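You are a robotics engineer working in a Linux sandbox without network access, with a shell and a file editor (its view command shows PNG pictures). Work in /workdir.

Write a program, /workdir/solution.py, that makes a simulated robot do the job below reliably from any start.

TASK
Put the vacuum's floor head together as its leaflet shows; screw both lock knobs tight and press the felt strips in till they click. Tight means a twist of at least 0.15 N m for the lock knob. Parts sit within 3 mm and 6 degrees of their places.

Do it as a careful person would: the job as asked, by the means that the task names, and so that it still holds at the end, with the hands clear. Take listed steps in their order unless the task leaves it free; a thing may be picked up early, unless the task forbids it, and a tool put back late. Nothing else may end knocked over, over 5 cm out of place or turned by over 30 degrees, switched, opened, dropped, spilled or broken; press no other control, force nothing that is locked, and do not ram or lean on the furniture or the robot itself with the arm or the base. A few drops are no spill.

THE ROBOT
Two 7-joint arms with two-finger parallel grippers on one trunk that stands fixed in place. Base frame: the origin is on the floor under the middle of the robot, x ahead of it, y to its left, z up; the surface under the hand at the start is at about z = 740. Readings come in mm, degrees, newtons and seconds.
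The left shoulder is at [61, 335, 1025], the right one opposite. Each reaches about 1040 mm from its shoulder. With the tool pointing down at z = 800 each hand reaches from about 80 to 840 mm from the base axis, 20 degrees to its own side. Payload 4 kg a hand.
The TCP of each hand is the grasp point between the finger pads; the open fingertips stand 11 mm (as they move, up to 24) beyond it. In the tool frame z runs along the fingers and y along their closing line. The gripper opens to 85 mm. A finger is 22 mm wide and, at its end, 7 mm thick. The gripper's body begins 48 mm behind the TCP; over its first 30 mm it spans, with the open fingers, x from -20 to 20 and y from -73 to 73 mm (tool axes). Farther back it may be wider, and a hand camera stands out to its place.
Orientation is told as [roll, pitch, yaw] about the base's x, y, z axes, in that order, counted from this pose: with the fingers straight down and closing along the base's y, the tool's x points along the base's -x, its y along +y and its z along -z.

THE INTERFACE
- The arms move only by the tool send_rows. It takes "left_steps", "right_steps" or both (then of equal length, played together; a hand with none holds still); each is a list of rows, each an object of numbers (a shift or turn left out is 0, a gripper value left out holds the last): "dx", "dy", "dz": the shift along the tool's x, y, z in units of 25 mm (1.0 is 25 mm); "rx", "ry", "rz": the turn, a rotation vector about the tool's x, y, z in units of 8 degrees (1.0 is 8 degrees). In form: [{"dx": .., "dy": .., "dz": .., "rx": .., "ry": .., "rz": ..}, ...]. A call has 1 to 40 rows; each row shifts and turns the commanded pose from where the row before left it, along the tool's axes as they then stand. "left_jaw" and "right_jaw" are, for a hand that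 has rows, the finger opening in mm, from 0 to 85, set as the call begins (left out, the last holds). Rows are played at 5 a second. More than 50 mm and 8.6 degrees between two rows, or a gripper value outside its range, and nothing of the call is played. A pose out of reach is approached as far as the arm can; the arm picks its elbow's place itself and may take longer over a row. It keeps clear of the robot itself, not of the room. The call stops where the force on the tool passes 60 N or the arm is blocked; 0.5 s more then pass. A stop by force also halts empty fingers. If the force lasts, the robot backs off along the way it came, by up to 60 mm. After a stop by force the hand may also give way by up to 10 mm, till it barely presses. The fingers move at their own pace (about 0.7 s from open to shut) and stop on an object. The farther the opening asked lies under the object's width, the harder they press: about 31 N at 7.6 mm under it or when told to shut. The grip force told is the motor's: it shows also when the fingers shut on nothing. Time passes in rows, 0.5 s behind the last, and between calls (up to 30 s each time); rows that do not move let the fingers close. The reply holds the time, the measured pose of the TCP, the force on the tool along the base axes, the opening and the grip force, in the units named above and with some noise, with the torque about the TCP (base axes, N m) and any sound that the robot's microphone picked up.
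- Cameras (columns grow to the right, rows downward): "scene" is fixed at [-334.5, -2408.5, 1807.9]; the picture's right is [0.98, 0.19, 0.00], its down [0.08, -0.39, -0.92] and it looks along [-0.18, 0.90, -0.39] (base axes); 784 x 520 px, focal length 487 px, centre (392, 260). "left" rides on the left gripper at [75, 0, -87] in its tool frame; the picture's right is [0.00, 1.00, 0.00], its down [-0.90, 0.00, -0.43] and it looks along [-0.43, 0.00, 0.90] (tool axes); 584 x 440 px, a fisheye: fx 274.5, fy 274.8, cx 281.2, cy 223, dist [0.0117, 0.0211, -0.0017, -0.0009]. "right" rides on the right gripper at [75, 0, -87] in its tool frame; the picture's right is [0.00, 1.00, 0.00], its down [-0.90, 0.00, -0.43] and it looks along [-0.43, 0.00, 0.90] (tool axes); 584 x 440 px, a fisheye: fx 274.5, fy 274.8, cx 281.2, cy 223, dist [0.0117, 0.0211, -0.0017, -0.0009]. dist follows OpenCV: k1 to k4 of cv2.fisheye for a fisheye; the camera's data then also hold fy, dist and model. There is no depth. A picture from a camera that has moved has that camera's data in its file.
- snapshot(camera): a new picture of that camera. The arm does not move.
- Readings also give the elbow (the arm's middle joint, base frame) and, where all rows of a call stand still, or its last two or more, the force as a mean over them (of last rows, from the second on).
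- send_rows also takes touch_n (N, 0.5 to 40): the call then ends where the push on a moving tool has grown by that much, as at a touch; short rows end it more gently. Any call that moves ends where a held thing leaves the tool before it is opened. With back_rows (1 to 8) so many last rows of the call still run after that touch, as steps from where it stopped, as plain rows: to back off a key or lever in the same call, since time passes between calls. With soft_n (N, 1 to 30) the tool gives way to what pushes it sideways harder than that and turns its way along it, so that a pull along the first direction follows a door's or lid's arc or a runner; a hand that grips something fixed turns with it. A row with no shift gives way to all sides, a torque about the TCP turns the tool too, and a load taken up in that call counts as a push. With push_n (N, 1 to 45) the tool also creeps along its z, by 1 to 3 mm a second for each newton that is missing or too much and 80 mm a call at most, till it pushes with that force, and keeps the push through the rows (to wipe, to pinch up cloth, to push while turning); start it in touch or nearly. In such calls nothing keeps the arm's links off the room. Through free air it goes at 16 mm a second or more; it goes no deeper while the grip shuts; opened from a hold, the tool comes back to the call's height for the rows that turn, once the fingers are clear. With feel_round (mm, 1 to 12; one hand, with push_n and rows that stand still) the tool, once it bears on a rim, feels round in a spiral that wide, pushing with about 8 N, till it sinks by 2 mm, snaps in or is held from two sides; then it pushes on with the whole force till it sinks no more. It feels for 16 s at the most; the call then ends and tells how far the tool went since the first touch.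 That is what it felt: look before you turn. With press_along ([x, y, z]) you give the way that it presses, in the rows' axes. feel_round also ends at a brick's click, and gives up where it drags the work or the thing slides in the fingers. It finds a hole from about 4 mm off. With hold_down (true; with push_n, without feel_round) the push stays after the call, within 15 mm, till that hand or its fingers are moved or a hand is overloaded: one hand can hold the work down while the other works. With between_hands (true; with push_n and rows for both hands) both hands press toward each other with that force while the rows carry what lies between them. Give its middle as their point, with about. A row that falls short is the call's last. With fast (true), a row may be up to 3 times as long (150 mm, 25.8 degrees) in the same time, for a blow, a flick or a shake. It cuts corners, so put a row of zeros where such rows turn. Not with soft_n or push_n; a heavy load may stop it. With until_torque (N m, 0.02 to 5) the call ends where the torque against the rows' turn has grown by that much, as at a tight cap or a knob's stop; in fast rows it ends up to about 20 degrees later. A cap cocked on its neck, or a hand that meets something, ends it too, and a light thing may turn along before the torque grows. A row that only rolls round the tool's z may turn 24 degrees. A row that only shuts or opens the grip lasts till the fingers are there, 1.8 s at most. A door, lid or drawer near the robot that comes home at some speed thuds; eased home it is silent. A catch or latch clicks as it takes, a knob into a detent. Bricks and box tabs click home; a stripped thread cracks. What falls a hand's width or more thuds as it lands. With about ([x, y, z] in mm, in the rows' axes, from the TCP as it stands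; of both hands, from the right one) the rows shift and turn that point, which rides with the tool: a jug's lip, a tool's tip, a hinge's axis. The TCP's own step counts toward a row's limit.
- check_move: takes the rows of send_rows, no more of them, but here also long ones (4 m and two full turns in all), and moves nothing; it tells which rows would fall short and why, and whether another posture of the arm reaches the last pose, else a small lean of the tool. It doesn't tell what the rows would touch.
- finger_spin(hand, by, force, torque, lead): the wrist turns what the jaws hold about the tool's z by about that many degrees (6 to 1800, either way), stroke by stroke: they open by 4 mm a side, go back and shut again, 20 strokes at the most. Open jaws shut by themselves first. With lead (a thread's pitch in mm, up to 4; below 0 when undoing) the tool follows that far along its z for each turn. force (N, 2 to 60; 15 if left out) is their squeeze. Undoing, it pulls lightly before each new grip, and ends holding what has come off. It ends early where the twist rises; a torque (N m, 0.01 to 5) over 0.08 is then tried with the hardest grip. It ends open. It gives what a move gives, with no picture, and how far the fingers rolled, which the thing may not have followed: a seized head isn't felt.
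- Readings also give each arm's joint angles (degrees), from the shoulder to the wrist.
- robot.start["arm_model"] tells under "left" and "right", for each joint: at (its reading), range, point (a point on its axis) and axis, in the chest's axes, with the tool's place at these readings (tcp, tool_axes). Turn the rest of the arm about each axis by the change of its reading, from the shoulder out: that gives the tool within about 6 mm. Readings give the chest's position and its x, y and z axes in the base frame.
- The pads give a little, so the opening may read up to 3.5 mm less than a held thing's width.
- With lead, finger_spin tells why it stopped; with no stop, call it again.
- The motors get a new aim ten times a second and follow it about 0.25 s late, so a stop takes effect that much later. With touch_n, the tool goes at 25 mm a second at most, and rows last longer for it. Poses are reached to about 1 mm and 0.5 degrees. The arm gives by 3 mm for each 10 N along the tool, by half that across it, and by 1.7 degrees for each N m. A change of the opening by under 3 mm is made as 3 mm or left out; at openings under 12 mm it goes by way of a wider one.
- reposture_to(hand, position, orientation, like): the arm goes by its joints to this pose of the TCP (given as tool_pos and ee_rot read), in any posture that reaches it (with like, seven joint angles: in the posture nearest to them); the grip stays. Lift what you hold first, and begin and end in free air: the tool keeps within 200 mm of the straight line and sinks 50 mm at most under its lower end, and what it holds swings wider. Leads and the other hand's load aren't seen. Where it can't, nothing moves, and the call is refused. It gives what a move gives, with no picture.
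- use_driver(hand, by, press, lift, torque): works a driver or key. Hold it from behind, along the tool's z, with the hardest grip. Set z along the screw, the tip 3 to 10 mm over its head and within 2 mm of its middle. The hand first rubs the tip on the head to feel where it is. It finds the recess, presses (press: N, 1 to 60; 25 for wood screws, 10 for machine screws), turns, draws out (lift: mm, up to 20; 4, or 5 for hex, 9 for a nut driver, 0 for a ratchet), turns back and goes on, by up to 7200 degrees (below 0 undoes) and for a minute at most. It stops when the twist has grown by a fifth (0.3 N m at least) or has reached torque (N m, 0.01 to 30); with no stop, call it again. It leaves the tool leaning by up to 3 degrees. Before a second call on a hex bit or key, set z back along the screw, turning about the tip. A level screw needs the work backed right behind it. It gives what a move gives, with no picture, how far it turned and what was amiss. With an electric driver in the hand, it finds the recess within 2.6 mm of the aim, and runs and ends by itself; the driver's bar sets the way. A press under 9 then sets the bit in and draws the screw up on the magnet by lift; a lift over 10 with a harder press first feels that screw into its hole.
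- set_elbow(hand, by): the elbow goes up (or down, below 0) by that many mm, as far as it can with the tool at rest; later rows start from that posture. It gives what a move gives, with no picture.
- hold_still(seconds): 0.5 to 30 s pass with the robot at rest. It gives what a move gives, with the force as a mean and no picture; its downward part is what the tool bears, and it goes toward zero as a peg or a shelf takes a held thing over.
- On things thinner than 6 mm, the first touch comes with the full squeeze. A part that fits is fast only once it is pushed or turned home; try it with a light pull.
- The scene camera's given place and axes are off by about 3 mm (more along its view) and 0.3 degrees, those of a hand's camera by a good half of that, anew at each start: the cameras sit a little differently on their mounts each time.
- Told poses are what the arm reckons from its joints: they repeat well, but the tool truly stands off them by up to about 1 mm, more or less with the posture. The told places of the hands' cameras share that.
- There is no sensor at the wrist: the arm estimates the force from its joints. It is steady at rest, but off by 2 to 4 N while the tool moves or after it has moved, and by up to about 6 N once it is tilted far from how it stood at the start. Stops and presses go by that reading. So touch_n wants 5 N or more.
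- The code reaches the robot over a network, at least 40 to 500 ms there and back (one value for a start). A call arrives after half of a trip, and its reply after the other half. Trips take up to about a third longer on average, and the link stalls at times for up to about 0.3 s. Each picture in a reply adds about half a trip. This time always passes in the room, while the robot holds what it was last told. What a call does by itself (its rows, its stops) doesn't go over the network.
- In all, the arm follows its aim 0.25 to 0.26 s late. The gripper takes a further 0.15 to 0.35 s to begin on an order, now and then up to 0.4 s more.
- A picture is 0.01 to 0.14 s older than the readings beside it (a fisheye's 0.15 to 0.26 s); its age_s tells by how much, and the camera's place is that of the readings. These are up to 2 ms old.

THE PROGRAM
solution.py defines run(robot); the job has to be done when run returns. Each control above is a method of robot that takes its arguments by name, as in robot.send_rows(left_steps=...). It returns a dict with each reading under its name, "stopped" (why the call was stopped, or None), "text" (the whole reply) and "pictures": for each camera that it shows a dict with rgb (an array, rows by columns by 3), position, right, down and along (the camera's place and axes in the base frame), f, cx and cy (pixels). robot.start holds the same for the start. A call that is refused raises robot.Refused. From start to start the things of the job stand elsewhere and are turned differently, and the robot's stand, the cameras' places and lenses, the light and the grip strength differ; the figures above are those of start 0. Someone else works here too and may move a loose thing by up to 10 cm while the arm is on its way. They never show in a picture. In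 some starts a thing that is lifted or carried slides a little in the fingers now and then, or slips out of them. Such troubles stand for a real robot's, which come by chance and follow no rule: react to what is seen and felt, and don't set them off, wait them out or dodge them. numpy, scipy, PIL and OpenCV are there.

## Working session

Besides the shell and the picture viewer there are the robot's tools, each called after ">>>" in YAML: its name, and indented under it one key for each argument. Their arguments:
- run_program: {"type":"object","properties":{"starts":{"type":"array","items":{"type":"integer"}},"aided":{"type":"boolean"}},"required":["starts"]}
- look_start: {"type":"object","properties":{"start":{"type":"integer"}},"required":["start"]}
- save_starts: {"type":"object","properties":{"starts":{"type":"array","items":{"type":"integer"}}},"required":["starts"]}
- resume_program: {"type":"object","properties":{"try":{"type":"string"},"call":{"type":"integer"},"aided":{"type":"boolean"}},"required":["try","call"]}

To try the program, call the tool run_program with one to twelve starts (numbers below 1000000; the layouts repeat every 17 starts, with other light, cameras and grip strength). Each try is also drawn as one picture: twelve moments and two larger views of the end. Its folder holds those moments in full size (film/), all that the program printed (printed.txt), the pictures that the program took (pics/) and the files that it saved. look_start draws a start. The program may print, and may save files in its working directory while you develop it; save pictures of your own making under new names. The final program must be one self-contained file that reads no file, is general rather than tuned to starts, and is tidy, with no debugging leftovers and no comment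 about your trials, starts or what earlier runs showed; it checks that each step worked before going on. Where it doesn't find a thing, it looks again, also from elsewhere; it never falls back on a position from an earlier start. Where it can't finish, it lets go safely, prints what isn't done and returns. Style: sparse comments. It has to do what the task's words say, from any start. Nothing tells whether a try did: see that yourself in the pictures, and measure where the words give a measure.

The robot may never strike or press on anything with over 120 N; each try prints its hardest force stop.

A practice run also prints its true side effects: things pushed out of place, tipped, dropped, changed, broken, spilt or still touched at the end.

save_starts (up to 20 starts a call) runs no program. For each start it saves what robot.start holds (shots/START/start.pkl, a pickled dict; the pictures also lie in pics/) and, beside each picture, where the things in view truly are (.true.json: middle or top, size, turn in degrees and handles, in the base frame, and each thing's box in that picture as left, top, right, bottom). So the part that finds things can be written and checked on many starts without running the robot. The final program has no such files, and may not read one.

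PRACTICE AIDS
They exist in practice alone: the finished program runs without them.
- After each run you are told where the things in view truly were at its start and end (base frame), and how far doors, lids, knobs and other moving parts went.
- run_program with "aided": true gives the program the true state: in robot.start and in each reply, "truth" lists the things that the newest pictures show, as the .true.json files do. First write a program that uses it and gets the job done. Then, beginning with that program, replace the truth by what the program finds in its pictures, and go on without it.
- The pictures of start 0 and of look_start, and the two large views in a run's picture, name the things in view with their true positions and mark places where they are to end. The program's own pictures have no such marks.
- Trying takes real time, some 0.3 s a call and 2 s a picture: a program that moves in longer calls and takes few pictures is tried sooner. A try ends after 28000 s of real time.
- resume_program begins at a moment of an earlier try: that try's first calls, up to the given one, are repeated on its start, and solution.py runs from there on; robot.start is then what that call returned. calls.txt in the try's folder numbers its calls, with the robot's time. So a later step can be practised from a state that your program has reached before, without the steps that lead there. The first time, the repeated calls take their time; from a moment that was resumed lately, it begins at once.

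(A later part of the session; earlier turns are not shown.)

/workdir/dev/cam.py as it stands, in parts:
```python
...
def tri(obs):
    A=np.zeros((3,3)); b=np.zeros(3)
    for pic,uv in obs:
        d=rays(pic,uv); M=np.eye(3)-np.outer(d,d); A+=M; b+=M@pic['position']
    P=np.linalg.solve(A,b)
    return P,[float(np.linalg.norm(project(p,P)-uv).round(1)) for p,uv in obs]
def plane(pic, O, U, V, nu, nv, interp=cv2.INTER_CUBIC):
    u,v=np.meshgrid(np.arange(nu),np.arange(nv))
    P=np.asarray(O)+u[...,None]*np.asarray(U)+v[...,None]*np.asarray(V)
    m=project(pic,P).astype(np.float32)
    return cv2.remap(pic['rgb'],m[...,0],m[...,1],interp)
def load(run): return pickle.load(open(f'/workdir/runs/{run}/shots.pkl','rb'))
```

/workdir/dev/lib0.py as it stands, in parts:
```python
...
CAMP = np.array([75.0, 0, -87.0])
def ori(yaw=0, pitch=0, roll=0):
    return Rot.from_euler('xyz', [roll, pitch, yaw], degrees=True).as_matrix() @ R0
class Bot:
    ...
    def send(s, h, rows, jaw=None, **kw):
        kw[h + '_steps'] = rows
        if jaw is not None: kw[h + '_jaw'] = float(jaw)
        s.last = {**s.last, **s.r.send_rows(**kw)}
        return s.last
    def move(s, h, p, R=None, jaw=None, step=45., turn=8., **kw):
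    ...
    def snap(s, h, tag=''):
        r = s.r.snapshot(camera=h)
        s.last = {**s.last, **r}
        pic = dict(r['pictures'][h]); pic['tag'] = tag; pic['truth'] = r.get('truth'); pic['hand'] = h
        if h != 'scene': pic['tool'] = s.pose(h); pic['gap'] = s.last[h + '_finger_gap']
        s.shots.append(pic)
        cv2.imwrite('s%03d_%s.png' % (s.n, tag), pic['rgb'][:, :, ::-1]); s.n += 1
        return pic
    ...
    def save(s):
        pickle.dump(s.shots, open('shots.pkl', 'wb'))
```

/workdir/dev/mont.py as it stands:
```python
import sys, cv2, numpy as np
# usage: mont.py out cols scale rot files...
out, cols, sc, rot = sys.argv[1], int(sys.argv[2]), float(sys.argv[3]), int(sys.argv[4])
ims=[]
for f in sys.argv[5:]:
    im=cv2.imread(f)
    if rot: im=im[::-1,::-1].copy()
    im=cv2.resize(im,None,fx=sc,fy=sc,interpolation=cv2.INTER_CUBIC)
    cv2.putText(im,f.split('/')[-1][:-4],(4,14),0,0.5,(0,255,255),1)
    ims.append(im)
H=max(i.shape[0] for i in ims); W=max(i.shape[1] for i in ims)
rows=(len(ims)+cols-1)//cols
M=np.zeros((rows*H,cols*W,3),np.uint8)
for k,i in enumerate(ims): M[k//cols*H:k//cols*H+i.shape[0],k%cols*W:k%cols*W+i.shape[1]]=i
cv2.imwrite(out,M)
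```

View /workdir/pics/l1.png

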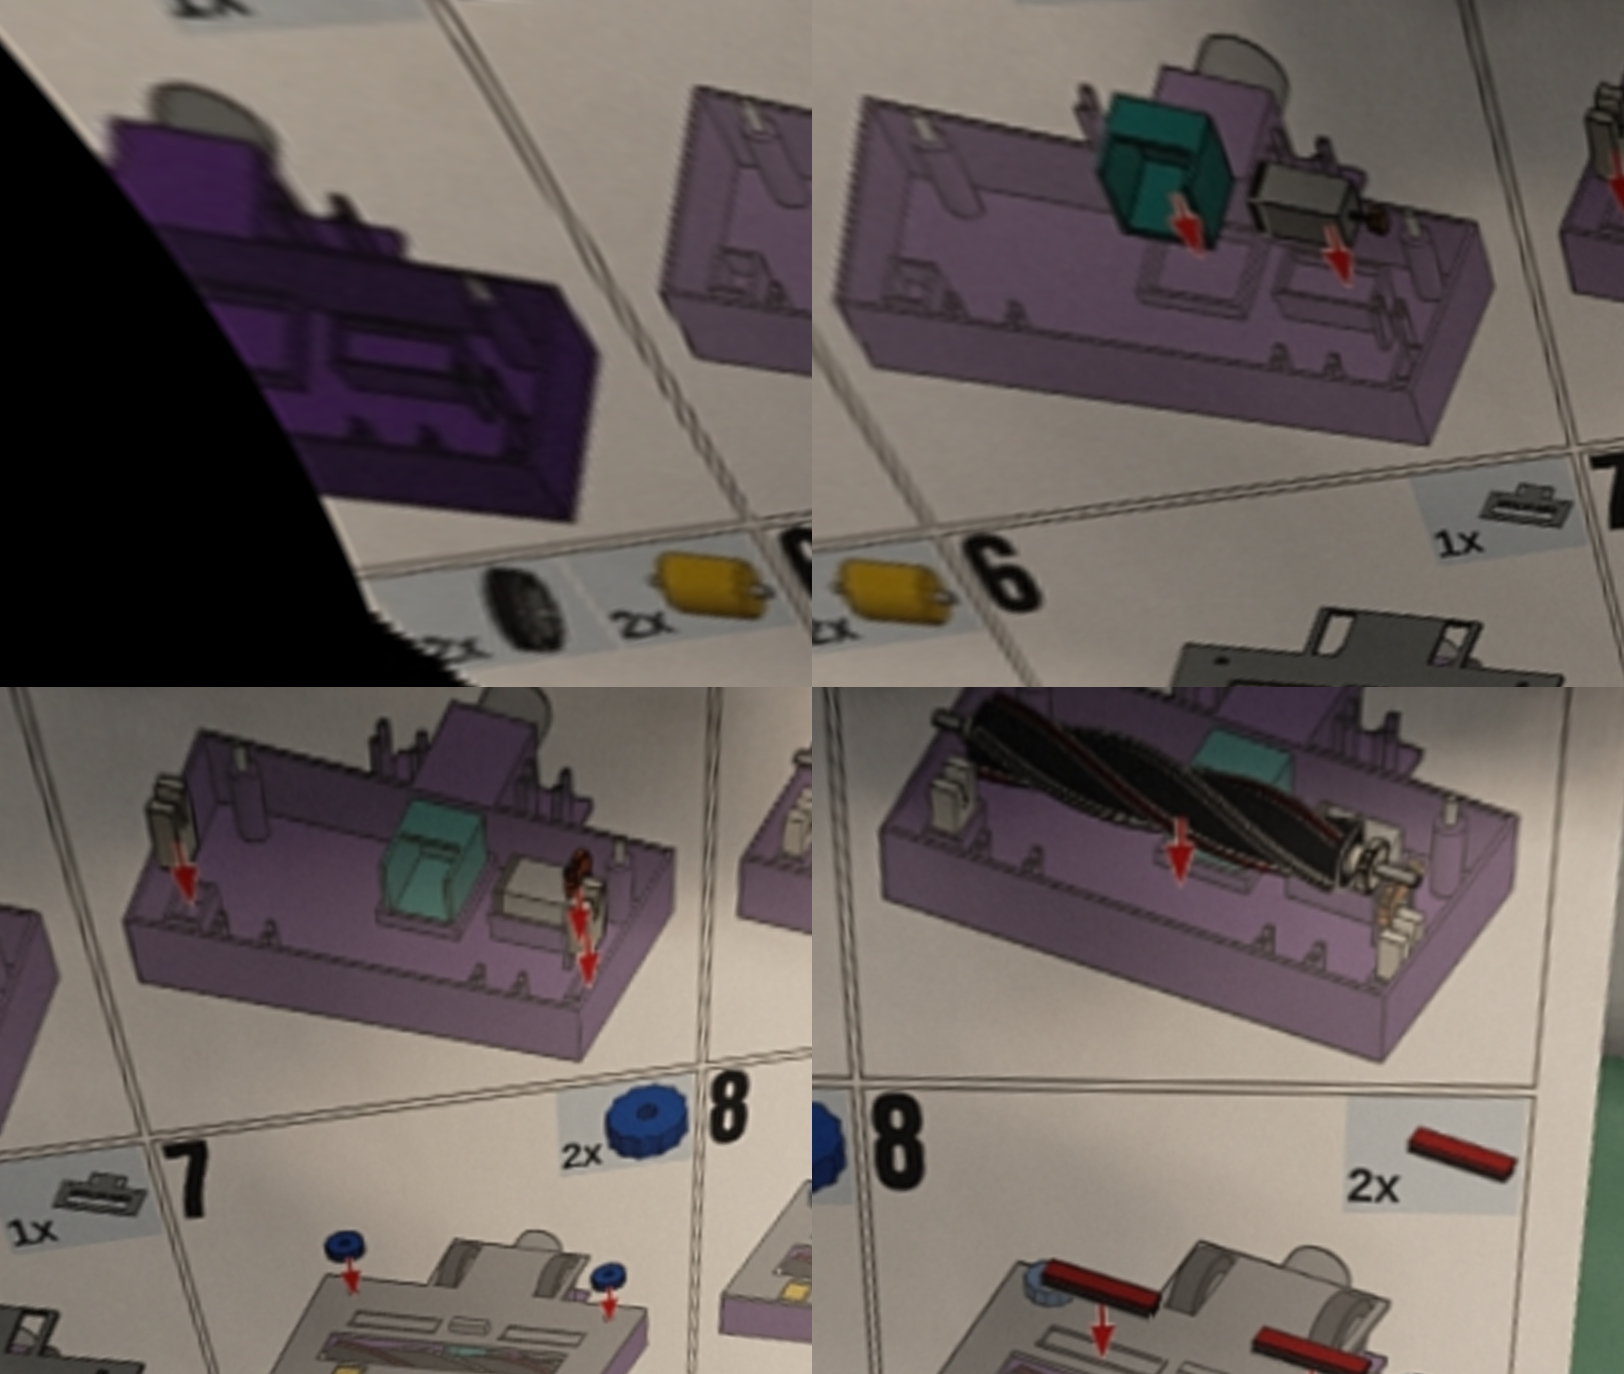

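View /workdir/pics/l2.png

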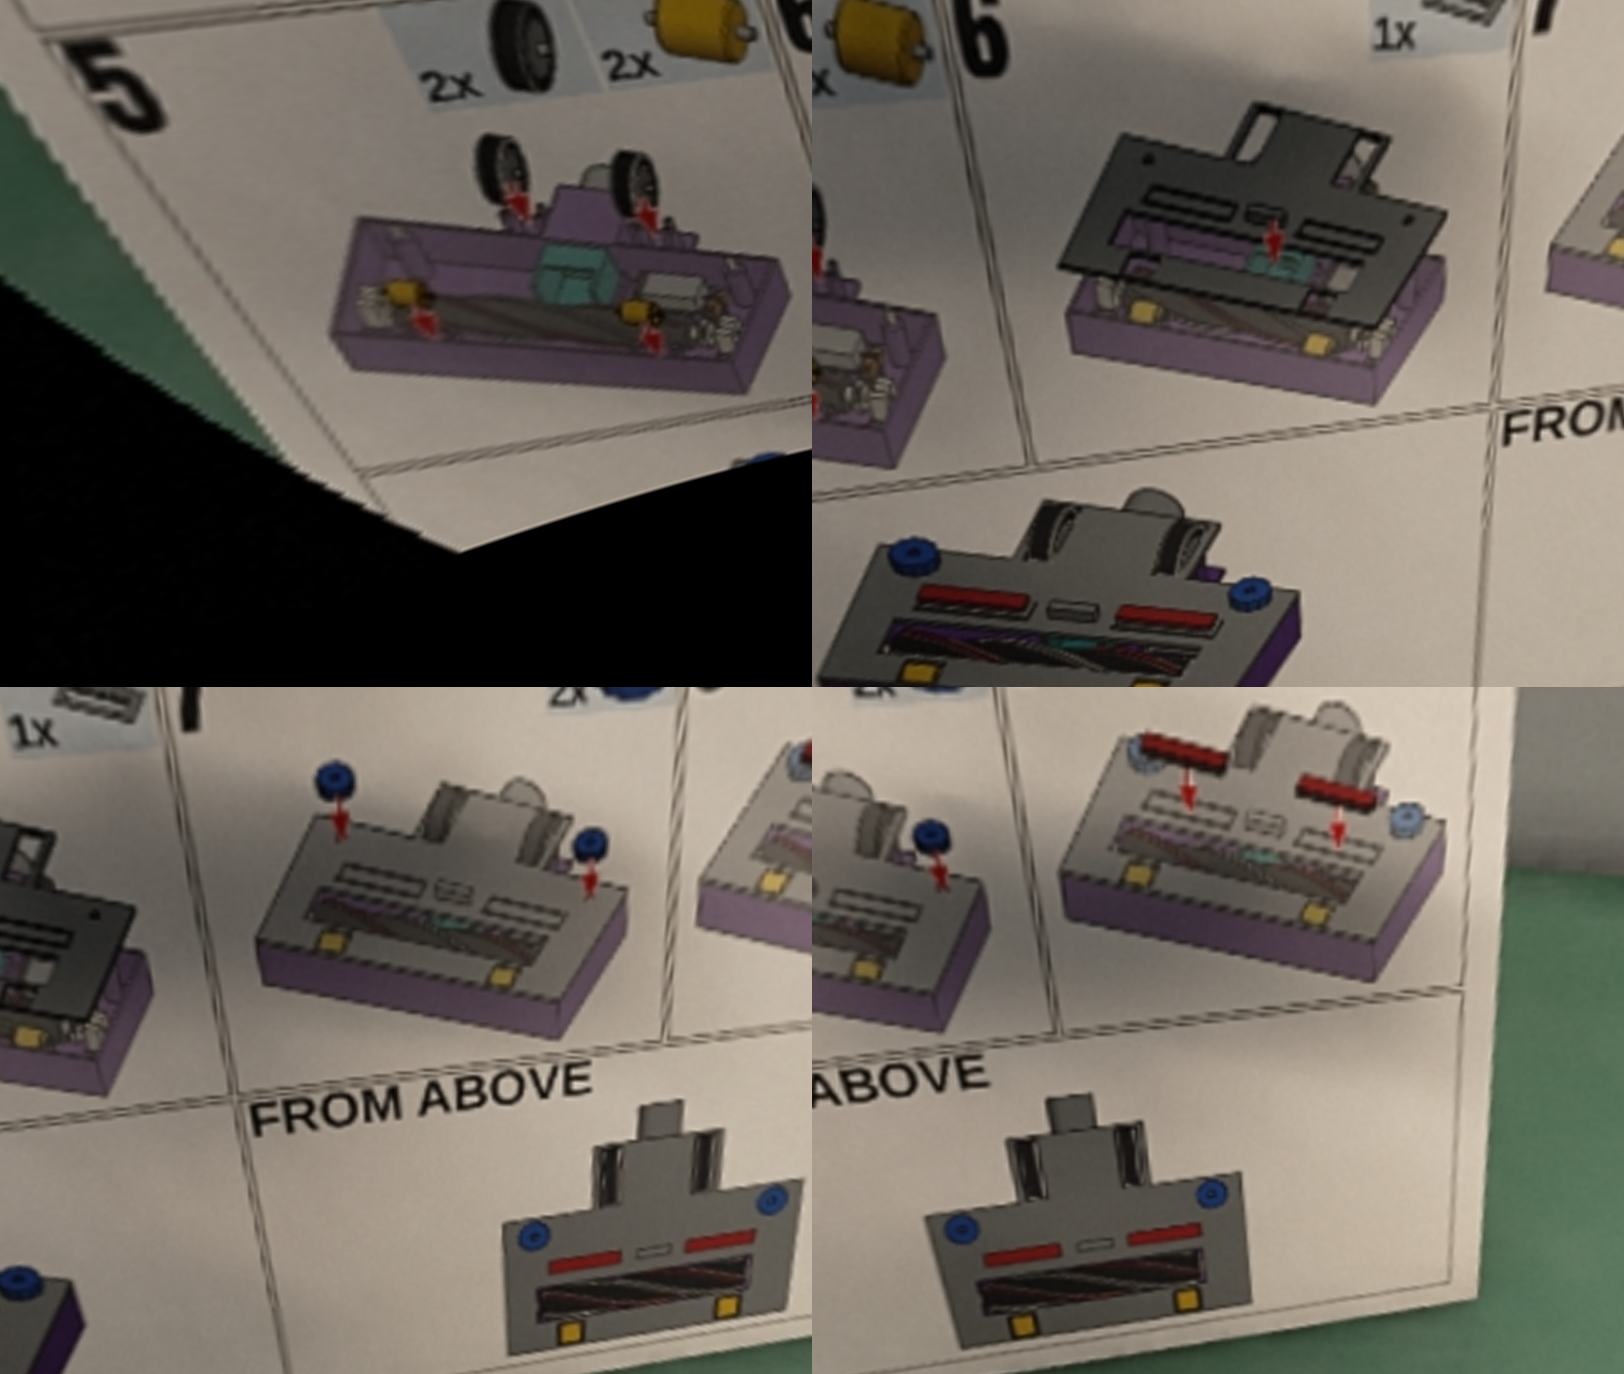

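View /workdir/pics/l3.png

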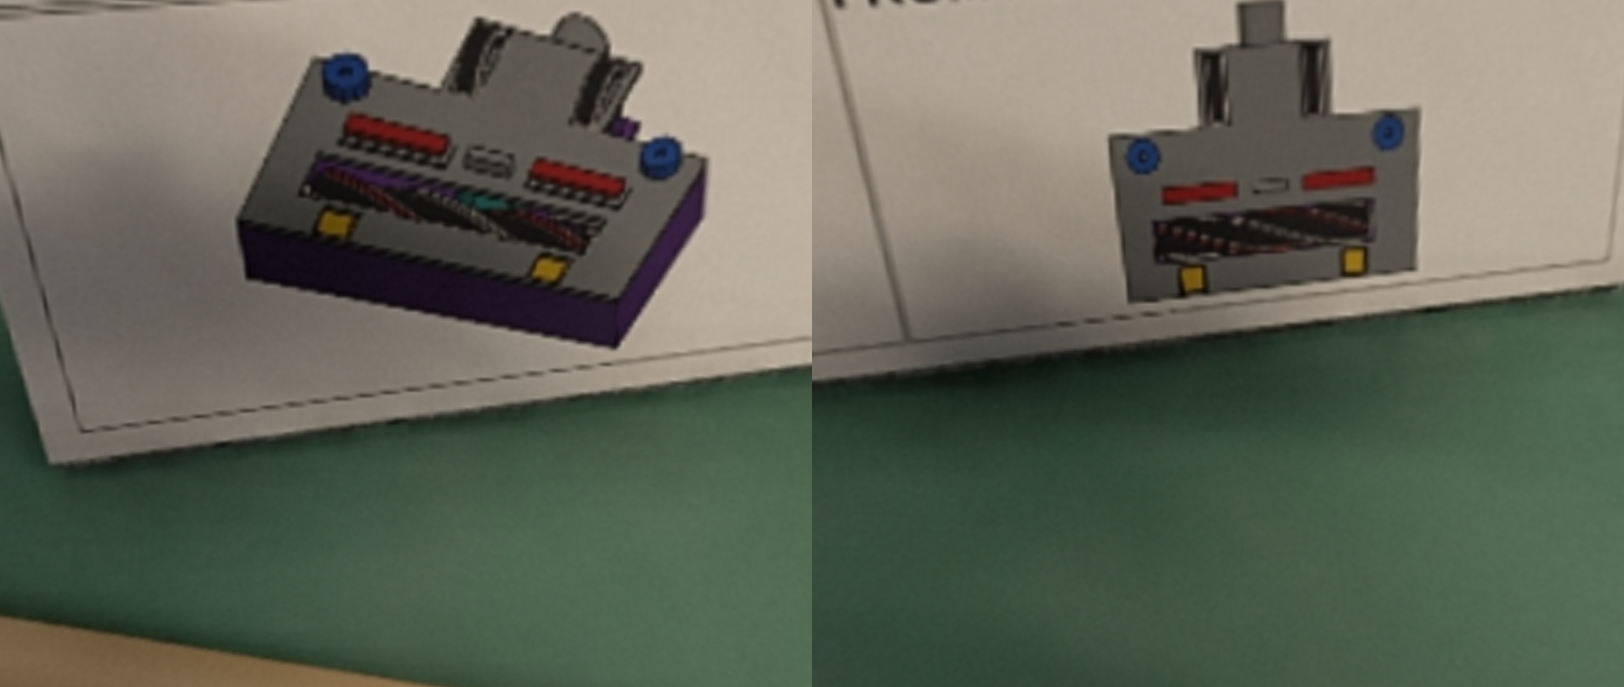

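```bash
cd /workdir; R=runs/003_start0; python3 dev/mont.py pics/m.png 2 1.6 1 $R/s01[0-5]*.png; python3 dev/mont.py pics/m2.png 3 1.2 1 $R/s01[6-9]*.png $R/s02[0-4]*.png; cat > dev/crop.py <<'EOF'
import sys, cv2, numpy as np
# usage: crop.py out cols scale x0 y0 x1 y1 files...
out, cols, sc = sys.argv[1], int(sys.argv[2]), float(sys.argv[3]); x0,y0,x1,y1=map(int,sys.argv[4:8])
ims=[]
for f in sys.argv[8:]:
    im=cv2.imread(f)[y0:y1,x0:x1]
    im=cv2.resize(im,None,fx=sc,fy=sc,interpolation=cv2.INTER_CUBIC)
    cv2.putText(im,f.split('/')[-1][:-4],(4,14),0,0.5,(0,255,255),1)
    ims.append(im)
H=max(i.shape[0] for i in ims); W=max(i.shape[1] for i in ims)
rows=(len(ims)+cols-1)//cols
M=np.zeros((rows*H,cols*W,3),np.uint8)
for k,i in enumerate(ims): M[k//cols*H:k//cols*H+i.shape[0],k%cols*W:k%cols*W+i.shape[1]]=i
cv2.imwrite(out,M)
EOF
python3 dev/crop.py pics/m3.png 5 2.6 211 153 351 293 $R/s02[5-9]*.png $R/s03*.png $R/s04[0-3]*.png $R/s047*
```

```text
(no output)
```

View /workdir/pics/m.png

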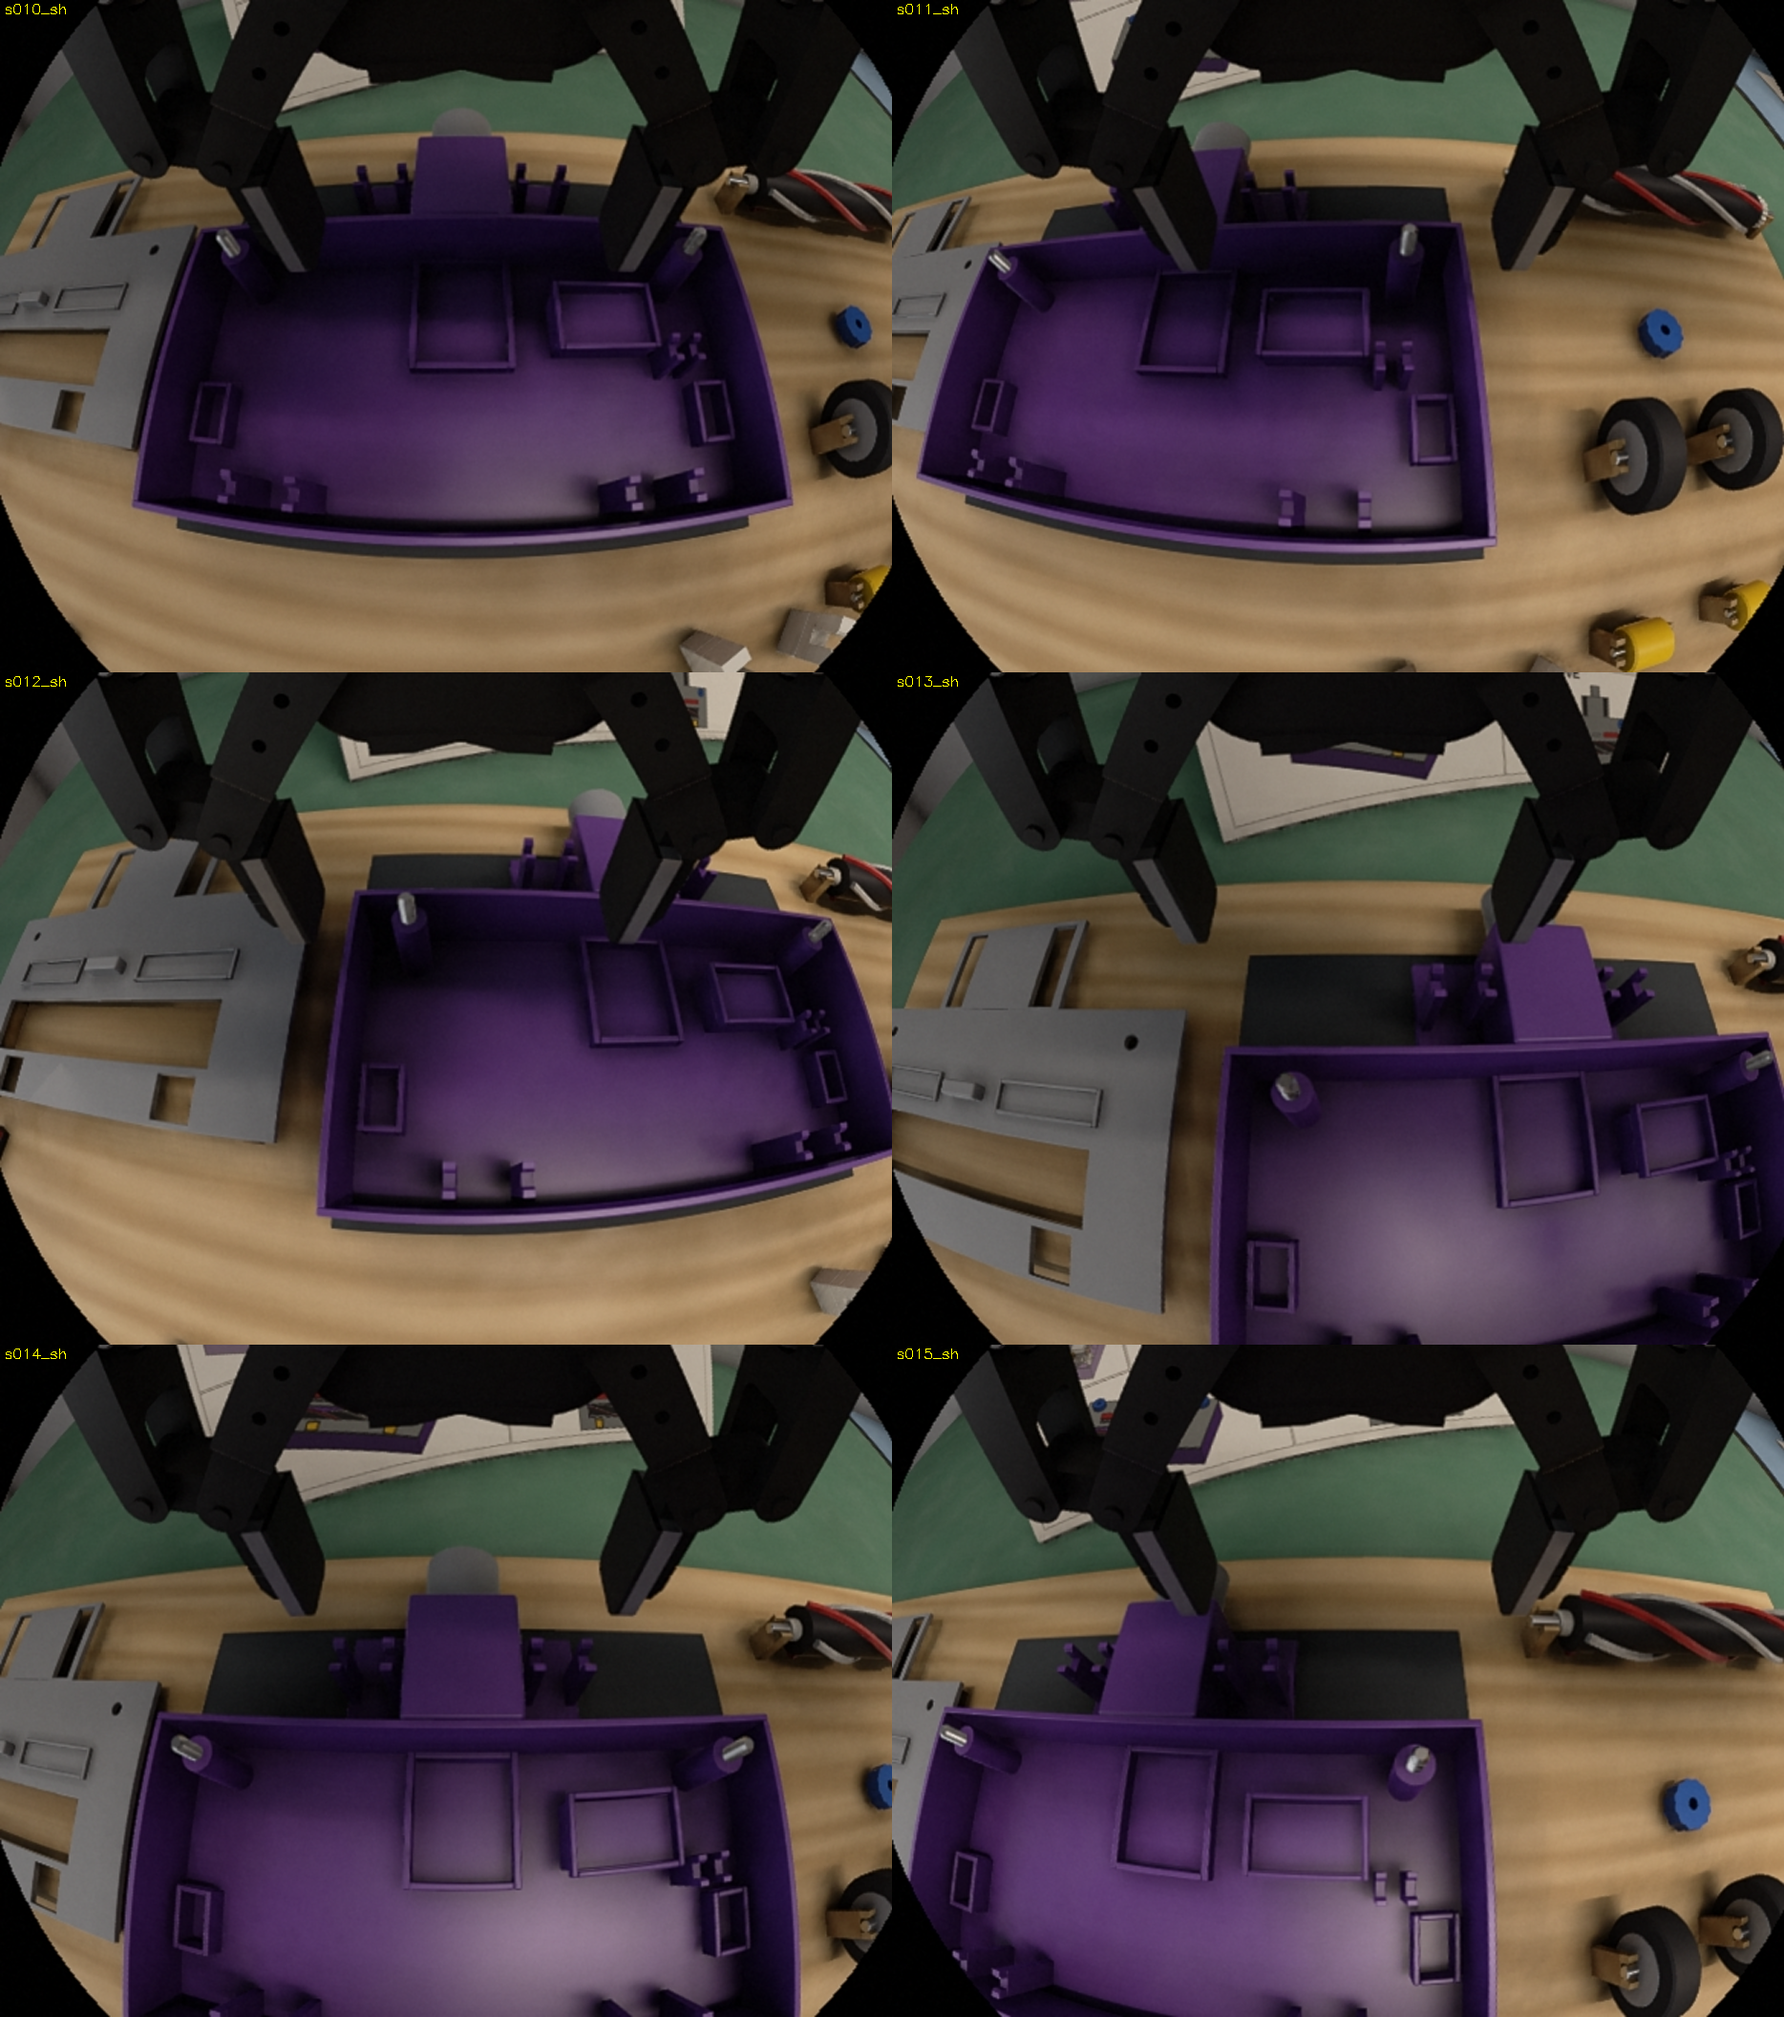

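View /workdir/pics/m3.png

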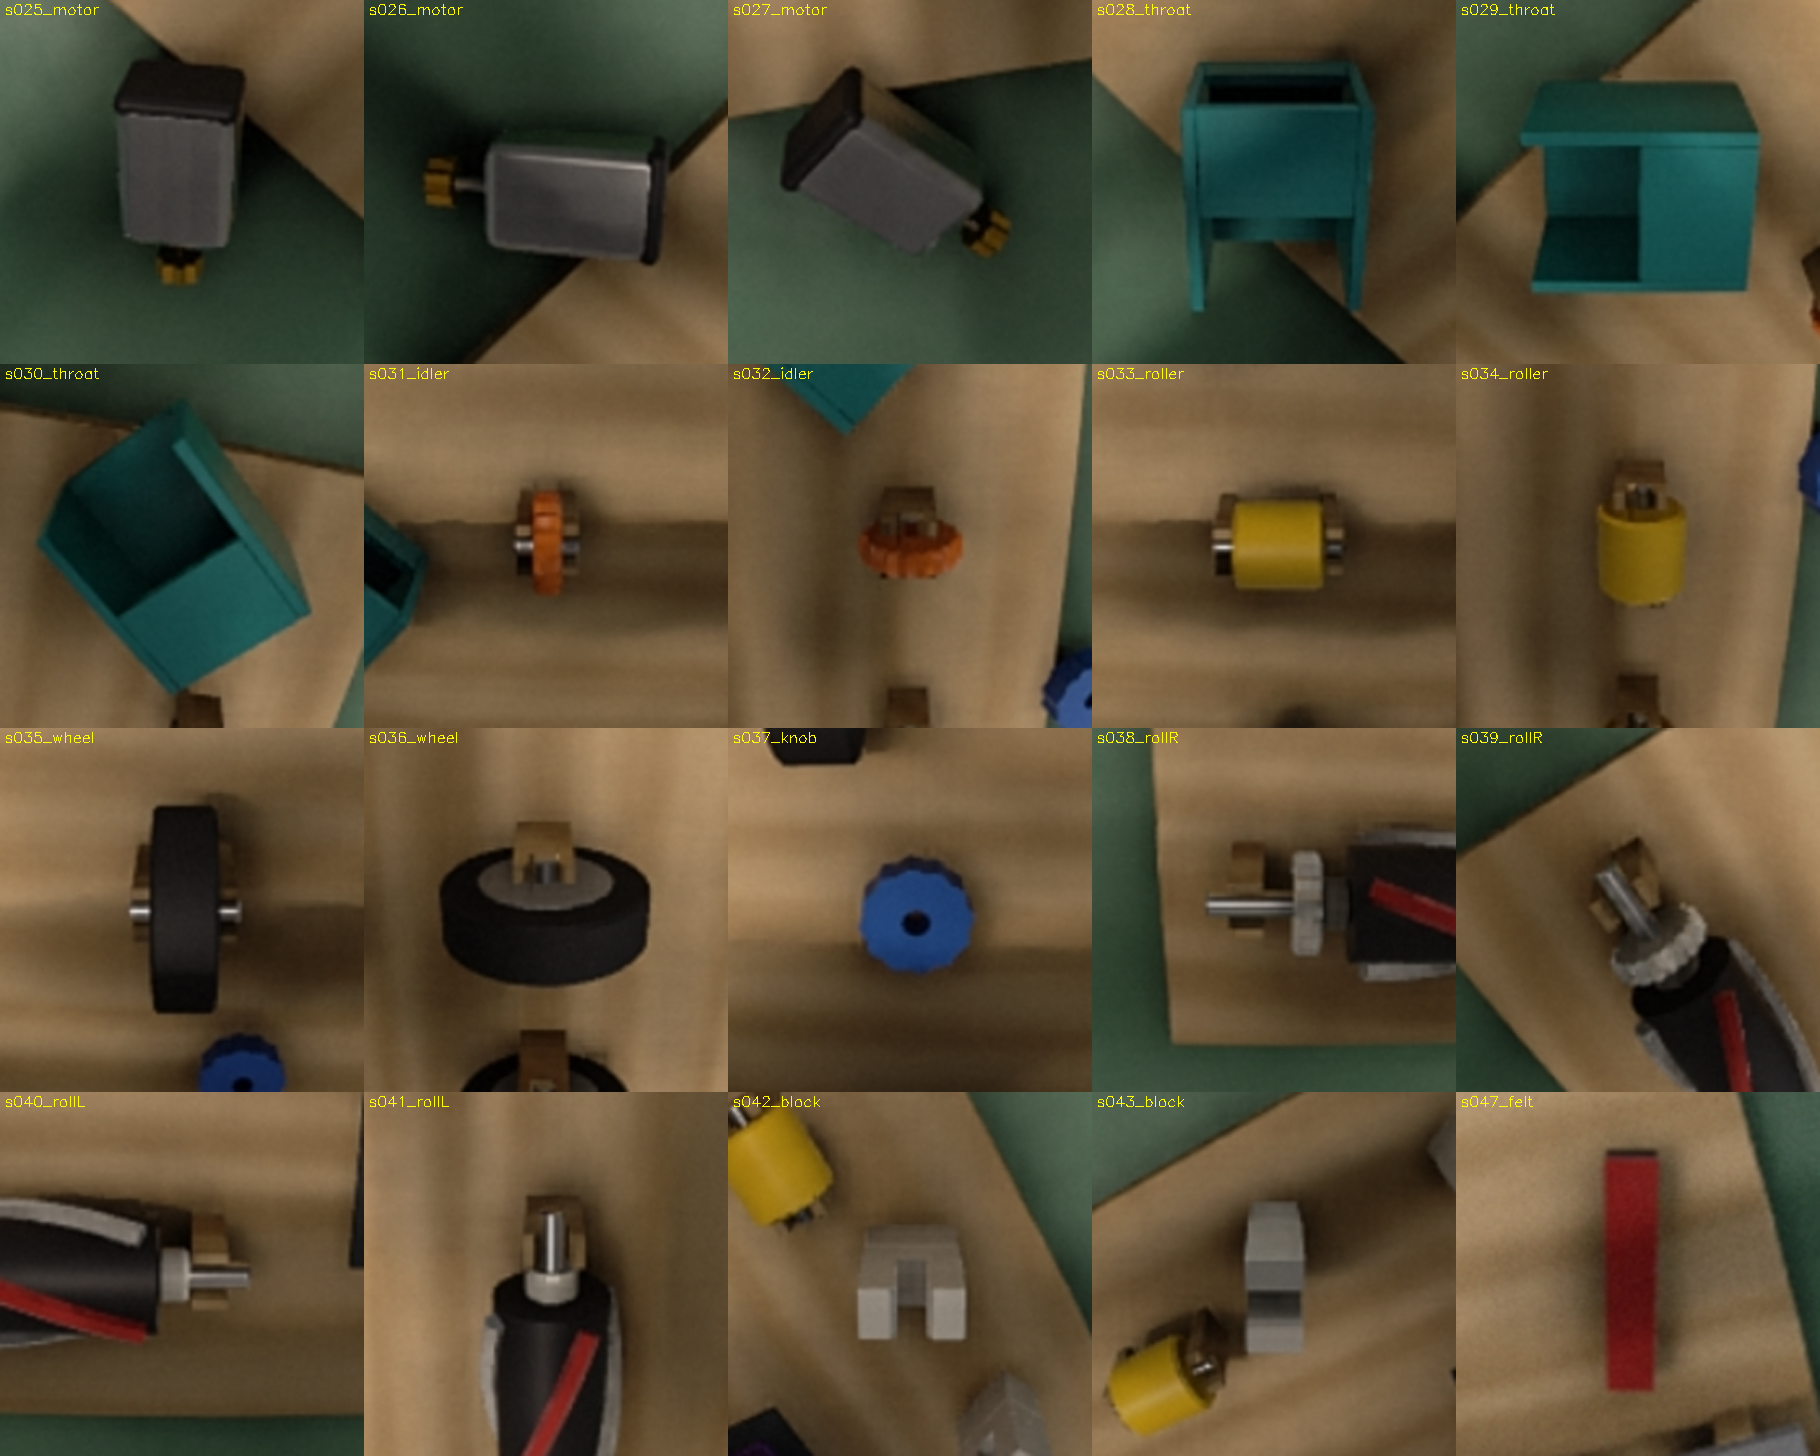

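```bash
cd /workdir/dev; cat > ortho.py <<'EOF'
from cam import *
def ortho(p, x0,x1,y0,y1,z,s):
    # picture: up = +x, left = +y
    return plane(p,[x1,y1,z],[0,-s,0],[-s,0,0],int((y1-y0)/s),int((x1-x0)/s))
def grid(im,x0,x1,y0,y1,s,step=10,ox=0,oy=0,gain=1.0,lines=False):
    im=np.clip(im[:,:,::-1].astype(float)*gain,0,255).astype(np.uint8).copy()
    for x in np.arange(np.ceil((x0-ox)/step)*step,x1-ox,step):
        r=int(round((x1-ox-x)/s)); cv2.putText(im,'%d'%x,(0,r+4),0,0.35,(0,255,255),1)
        for y in np.arange(np.ceil((y0-oy)/step)*step,y1-oy,step):
            c=int(round((y1-oy-y)/s)); cv2.circle(im,(c,r),1,(0,255,0),-1)
    for y in np.arange(np.ceil((y0-oy)/step)*step,y1-oy,step):
        c=int(round((y1-oy-y)/s)); cv2.putText(im,'%d'%y,(c-8,10),0,0.35,(0,255,255),1)
    return im
EOF
python3 -c "
from ortho import *
S=load('003_start0')
def c(x,y,ox=0,oy=0):
    k=1868/1808
    return np.array([583-((x*k-ox)+.5)/1.6+.5,439-((y*k-oy)+.5)/1.6+.5])
W,H=934,704
print('front left top',tri([(S[10],c(136,513)),(S[11],c(930,485,W)),(S[12],c(323,1230,0,H))]))
print('front right top',tri([(S[10],c(802,511)),(S[11],c(1516,552,W))]))
print('back right top',tri([(S[11],c(1481,226,W)),(S[14],c(777,1738,0,2*H)),(S[15],c(1502,1744,W,2*H))]))
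print('back left top',tri([(S[12],c(359,903,0,H)),(S[13],c(1241,1064,W,H)),(S[14],c(160,1738,0,2*H))]))
print('throat FL',tri([(S[10],c(416,376)),(S[11],c(1152,377,W)),(S[12],c(599,1060,0,H)),(S[13],c(1517,1223,W,H)),(S[14],c(410,1914,0,2*H))]))
print('motor FR',tri([(S[10],c(668,353)),(S[11],c(1388,362,W)),(S[14],c(692,1888,0,2*H)),(S[15],c(1386,1904,W,2*H))]))
print('block R FR',tri([(S[10],c(744,448)),(S[11],c(1476,469,W)),(S[14],c(761,1977,0,2*H)),(S[15],c(1479,2009,W,2*H))]))
print('stud R',tri([(S[10],c(709,235)),(S[11],c(1429,232,W)),(S[14],c(757,1768,0,2*H)),(S[15],c(1440,1779,W,2*H))]))
print('fork',tri([(S[10],c(710,503)),(S[11],c(1384,529,W))]))
print('idler',tri([(S[10],c(711,362)),(S[11],c(1428,371,W)),(S[15],c(1430,1922,W,2*H))]))
print('wheel',tri([(S[14],c(595,1693,0,2*H)),(S[15],c(1296,1697,W,2*H)),(S[13],c(1670,1008,W,H))]))
"
```

```text
front left top (array([385.50113468, 236.33078719, 788.39662594]), [2.6, 1.4, 1.1])
front right top (array([385.47003813, -14.69208599, 791.8224629 ]), [1.2, 1.4])
back right top (array([512.5659353 , -15.84221839, 790.84809518]), [0.4, 0.1, 0.3])
back left top (array([512.42458919, 235.51145816, 790.9830294 ]), [0.9, 0.8, 0.8])
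throat FL (array([455.38770237, 132.42323746, 757.77597553]), [1.9, 0.6, 0.9, 0.8, 1.2])
motor FR (array([459.24398321,  24.54752723, 771.71878246]), [1.3, 1.6, 0.1, 0.4])
block R FR (array([416.45427704,  -9.12790445, 766.86094642]), [0.6, 1.1, 1.0, 1.3])
stud R (array([497.31790001,   9.66834405, 804.8804414 ]), [1.9, 1.0, 0.8, 1.0])
fork (array([395.0123781 ,  26.92993932, 790.89447042]), [1.3, 1.4])
idler (array([452.25595418,   9.69629314, 779.68229504]), [1.2, 1.6, 1.9])
wheel (array([535.19594238,  59.3868605 , 785.3858124 ]), [3.6, 3.1, 2.7])
```

```bash
cd /workdir/dev; cat > e3.py <<'EOF'
def run(robot):
    b = Bot(robot)
    def show(t): print(t, b.last['t'], b.last['right_tool_pos'], b.last['right_ee_rot'], b.last['right_ft_force'])
    b.move('left', [400, 450, 1080], ori(0))
    for tgt, yaw in (([490, 110, 900], 0), ([520, 40, 860], -60)):
        b.move('right', tgt, ori(yaw))
        for i in range(3):
            b.send('right', [{'dx': 0}]); show('still')
        for i in range(3):
            b.move('right', tgt, ori(yaw))
        for i in range(4):
            b.send('right', [{'dx': 0.3 / 25}]); show('0.3')
        for i in range(4):
            b.send('right', [{'dy': 0.3 / 25}]); show('0.3y')
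        for i in range(2):
            b.send('right', [{'dy': -1 / 25}]); show('-1y')
    def look(h, t, R, d, tag):
        al = R @ np.array([-0.43, 0, 0.903])
        p = np.array(t, float) - al * d - R @ CAMP
        b.move(h, p, R); b.send(h, [{'dx': 0}] * 2); b.snap(h, tag)
    for yaw in (0, 60, -45, -90, -135, -180):
        for t in ([430, 30], [430, 190], [490, 60], [490, 180], [545, 110]):
            look('right', t + [775], ori(yaw), 165, 'sh')
    b.move('right', [490, 110, 900], ori(-90)); b.move('right', [490, 110, 900], ori(0))
    for g in (85, 70, 60, 48, 38, 26, 20, 12, 6, 0):
        b.send('right', [{'dx': 0}] * 4, g); b.snap('right', 'gap'); print(g, b.last['right_finger_gap'], b.last['right_finger_force'])
    b.move('right', [400, -300, 1000], ori(0), 85)
    for yaw in (0, -60, 90, 170):
        for t in ([480, 310], [480, 460], [550, 388]):
            look('left', t + [768], ori(yaw), 165, 'pl')
    b.save()
EOF
cat lib0.py e3.py > ../solution.py
```

```text
(no output)
```

>>> run_program:
  starts: [0]
  aided: true

```text
start 0: the program ran to its end; ended at 192 s after 184 calls; force stops 0; side effects: none; picture: runs/004_start0/film.png
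truly, at the start (base frame, mm): bearing block middle [322.0, 8.0, 766.0], turned -64.0 degrees; front roller middle [332.0, -85.0, 769.0], turned -90.0 degrees; rear wheel middle [412.0, -85.0, 776.0], turned -90.0 degrees; bearing block middle [319.0, -46.0, 766.0], turned 61.0 degrees; front roller middle [332.0, -150.0, 769.0], turned -90.0 degrees; rear wheel middle [412.0, -150.0, 776.0], turned -90.0 degrees; brush motor middle [464.0, -321.0, 754.0], turned -49.0 degrees; idler gear middle [332.0, -220.0, 769.0], turned -90.0 degrees; brush roll middle [567.0, -168.0, 773.0], turned -90.0 degrees; suction throat middle [349.0, -281.0, 766.0], turned 47.0 degrees; sole plate middle [501.0, 388.0, 769.0], turned -90.0 degrees; lock knob middle [476.0, -133.0, 755.0], turned 81.0 degrees; felt strip middle [283.0, 323.0, 752.0], turned -33.0 degrees; lock knob middle [280.0, -162.0, 748.0], turned 38.0 degrees; felt strip middle [362.0, 484.0, 754.0], turned -18.0 degrees; floor head shell middle [490.0, 110.0, 778.0], turned -90.0 degrees
truly, at the end (base frame, mm): bearing block middle [322.0, 8.0, 766.0], turned -64.0 degrees; front roller middle [332.0, -85.0, 769.0], turned -90.0 degrees; rear wheel middle [412.0, -85.0, 776.0], turned -90.0 degrees; bearing block middle [319.0, -46.0, 766.0], turned 61.0 degrees; front roller middle [332.0, -150.0, 769.0], turned -90.0 degrees; rear wheel middle [412.0, -150.0, 776.0], turned -90.0 degrees; brush motor middle [464.0, -321.0, 754.0], turned -49.0 degrees; idler gear middle [332.0, -220.0, 769.0], turned -90.0 degrees; brush roll middle [567.0, -168.0, 773.0], turned -90.0 degrees; suction throat middle [349.0, -281.0, 766.0], turned 47.0 degrees; sole plate middle [501.0, 388.0, 769.0], turned -90.0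 degrees; lock knob middle [476.0, -133.0, 755.0], turned 81.0 degrees; felt strip middle [283.0, 323.0, 752.0], turned -33.0 degrees; lock knob middle [280.0, -162.0, 748.0], turned 38.0 degrees; felt strip middle [362.0, 484.0, 754.0], turned -18.0 degrees; floor head shell middle [490.0, 110.0, 778.0], turned -90.0 degrees
7. ] -> [542.  106.9 836.7] [0.0, -0.2, -135.0] F [0.2, 0.0, 1.3] gap 85.2 0.1 None t 109.9
move right [426.  30. 837.] -> [425.9  29.3 836.2] [0.0, 0.1, 179.8] F [1.2, -2.3, 0.2] gap 85.2 0.1 None t 113.0
move right [426. 190. 837.] -> [426.  189.6 837.7] [0.0, -0.2, 179.9] F [1.9, 0.3, -0.6] gap 85.2 0.0 None t 115.6
move right [486.  60. 837.] -> [485.8  59.9 836.5] [0.0, -0.1, -179.9] F [0.0, -0.3, 0.5] gap 85.2 0.1 None t 118.2
move right [486. 180. 837.] -> [486.3 179.5 838.4] [-0.2, 0.1, -179.9] F [0.5, 0.3, 2.6] gap 85.2 0.1 None t 121.4
move right [541. 110. 837.] -> [540.  110.  836.4] [-0.4, -0.1, -179.8] F [1.8, 0.7, -0.2] gap 85.2 0.1 None t 124.4
move right [490 110 900] -> [490.8 110.3 900.7] [0.1, -0.1, -90.3] F [1.0, 0.4, 1.0] gap 85.2 0.0 None t 128.6
move right [490 110 900] -> [488.7 110.6 898.4] [-0.2, 0.4, 0.2] F [2.1, -1.3, 1.3] gap 85.2 0.1 None t 131.6
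85 85.2 0.0
70 70.5 0.1
60 60.5 0.0
48 48.5 0.1
38 38.5 0.0
26 26.5 0.0
20 20.5 0.0
12 12.5 0.0
6 6.8 0.0
0 0.0 24.8
move right [ 400 -300 1000] -> [ 400.2 -299.6 1001.1] [-0.2, 0.1, 0.0] F [0.6, 0.2, 1.2] gap 85.2 0.2 None t 154.3
move left [484. 310. 830.] -> [483.3 308.8 829.6] [0.0, 0.1, 0.0] F [1.4, 0.8, -0.8] gap 85.2 0.1 None t 156.5
move left [484. 460. 830.] -> [484.5 460.3 830.2] [-0.2, 0.0, 0.0] F [1.4, -0.5, -0.7] gap 85.2 0.1 None t 159.1
move left [554. 388. 830.] -> [553.9 388.9 830.1] [0.0, 0.0, 0.1] F [0.8, 1.7, -0.7] gap 85.2 0.2 None t 162.2
move left [482.  306.5 830. ] -> [481.8 306.7 830.7] [0.0, 0.1, -60.3] F [-0.9, 1.4, -1.6] gap 85.2 0.2 None t 166.4
move left [482.  456.5 830. ] -> [481.5 371.7 829.8] [0.0, -0.1, -60.2] F [0.1, 0.6, -1.0] gap 85.2 0.1 None t 169.1
move left [552.  384.5 830. ] -> [483.1 371.9 830.9] [0.0, -0.1, -59.7] F [-0.3, 0.5, -1.2] gap 85.2 0.0 None t 171.1
move left [480. 314. 830.] -> [480.4 314.4 830. ] [0.0, -0.4, 90.2] F [0.3, 1.6, -1.5] gap 85.2 0.0 None t 176.7
move left [480. 464. 830.] -> [479.9 464.4 830.2] [0.0, 0.2, 90.0] F [1.0, -0.2, -2.6] gap 85.2 0.0 None t 179.5
move left [550. 392. 830.] -> [550.5 392.  830.3] [0.1, 0.0, 90.0] F [-1.0, 1.6, -1.1] gap 85.2 0.1 None t 182.0
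move left [476.  310.7 830. ] -> [476.1 311.3 830.8] [0.1, 0.1, 170.2] F [0.3, 1.9, -1.6] gap 85.2 0.1 None t 185.9
move left [476.  460.7 830. ] -> [476.2 460.6 830. ] [-0.1, 0.3, 170.1] F [-0.5, 0.5, -1.1] gap 85.2 0.0 None t 188.8
move left [546.  388.7 830. ] -> [546.4 388.  829.6] [0.1, -0.3, 170.1] F [-0.9, 1.6, -0.3] gap 85.2 0.1 None t 191.2
```

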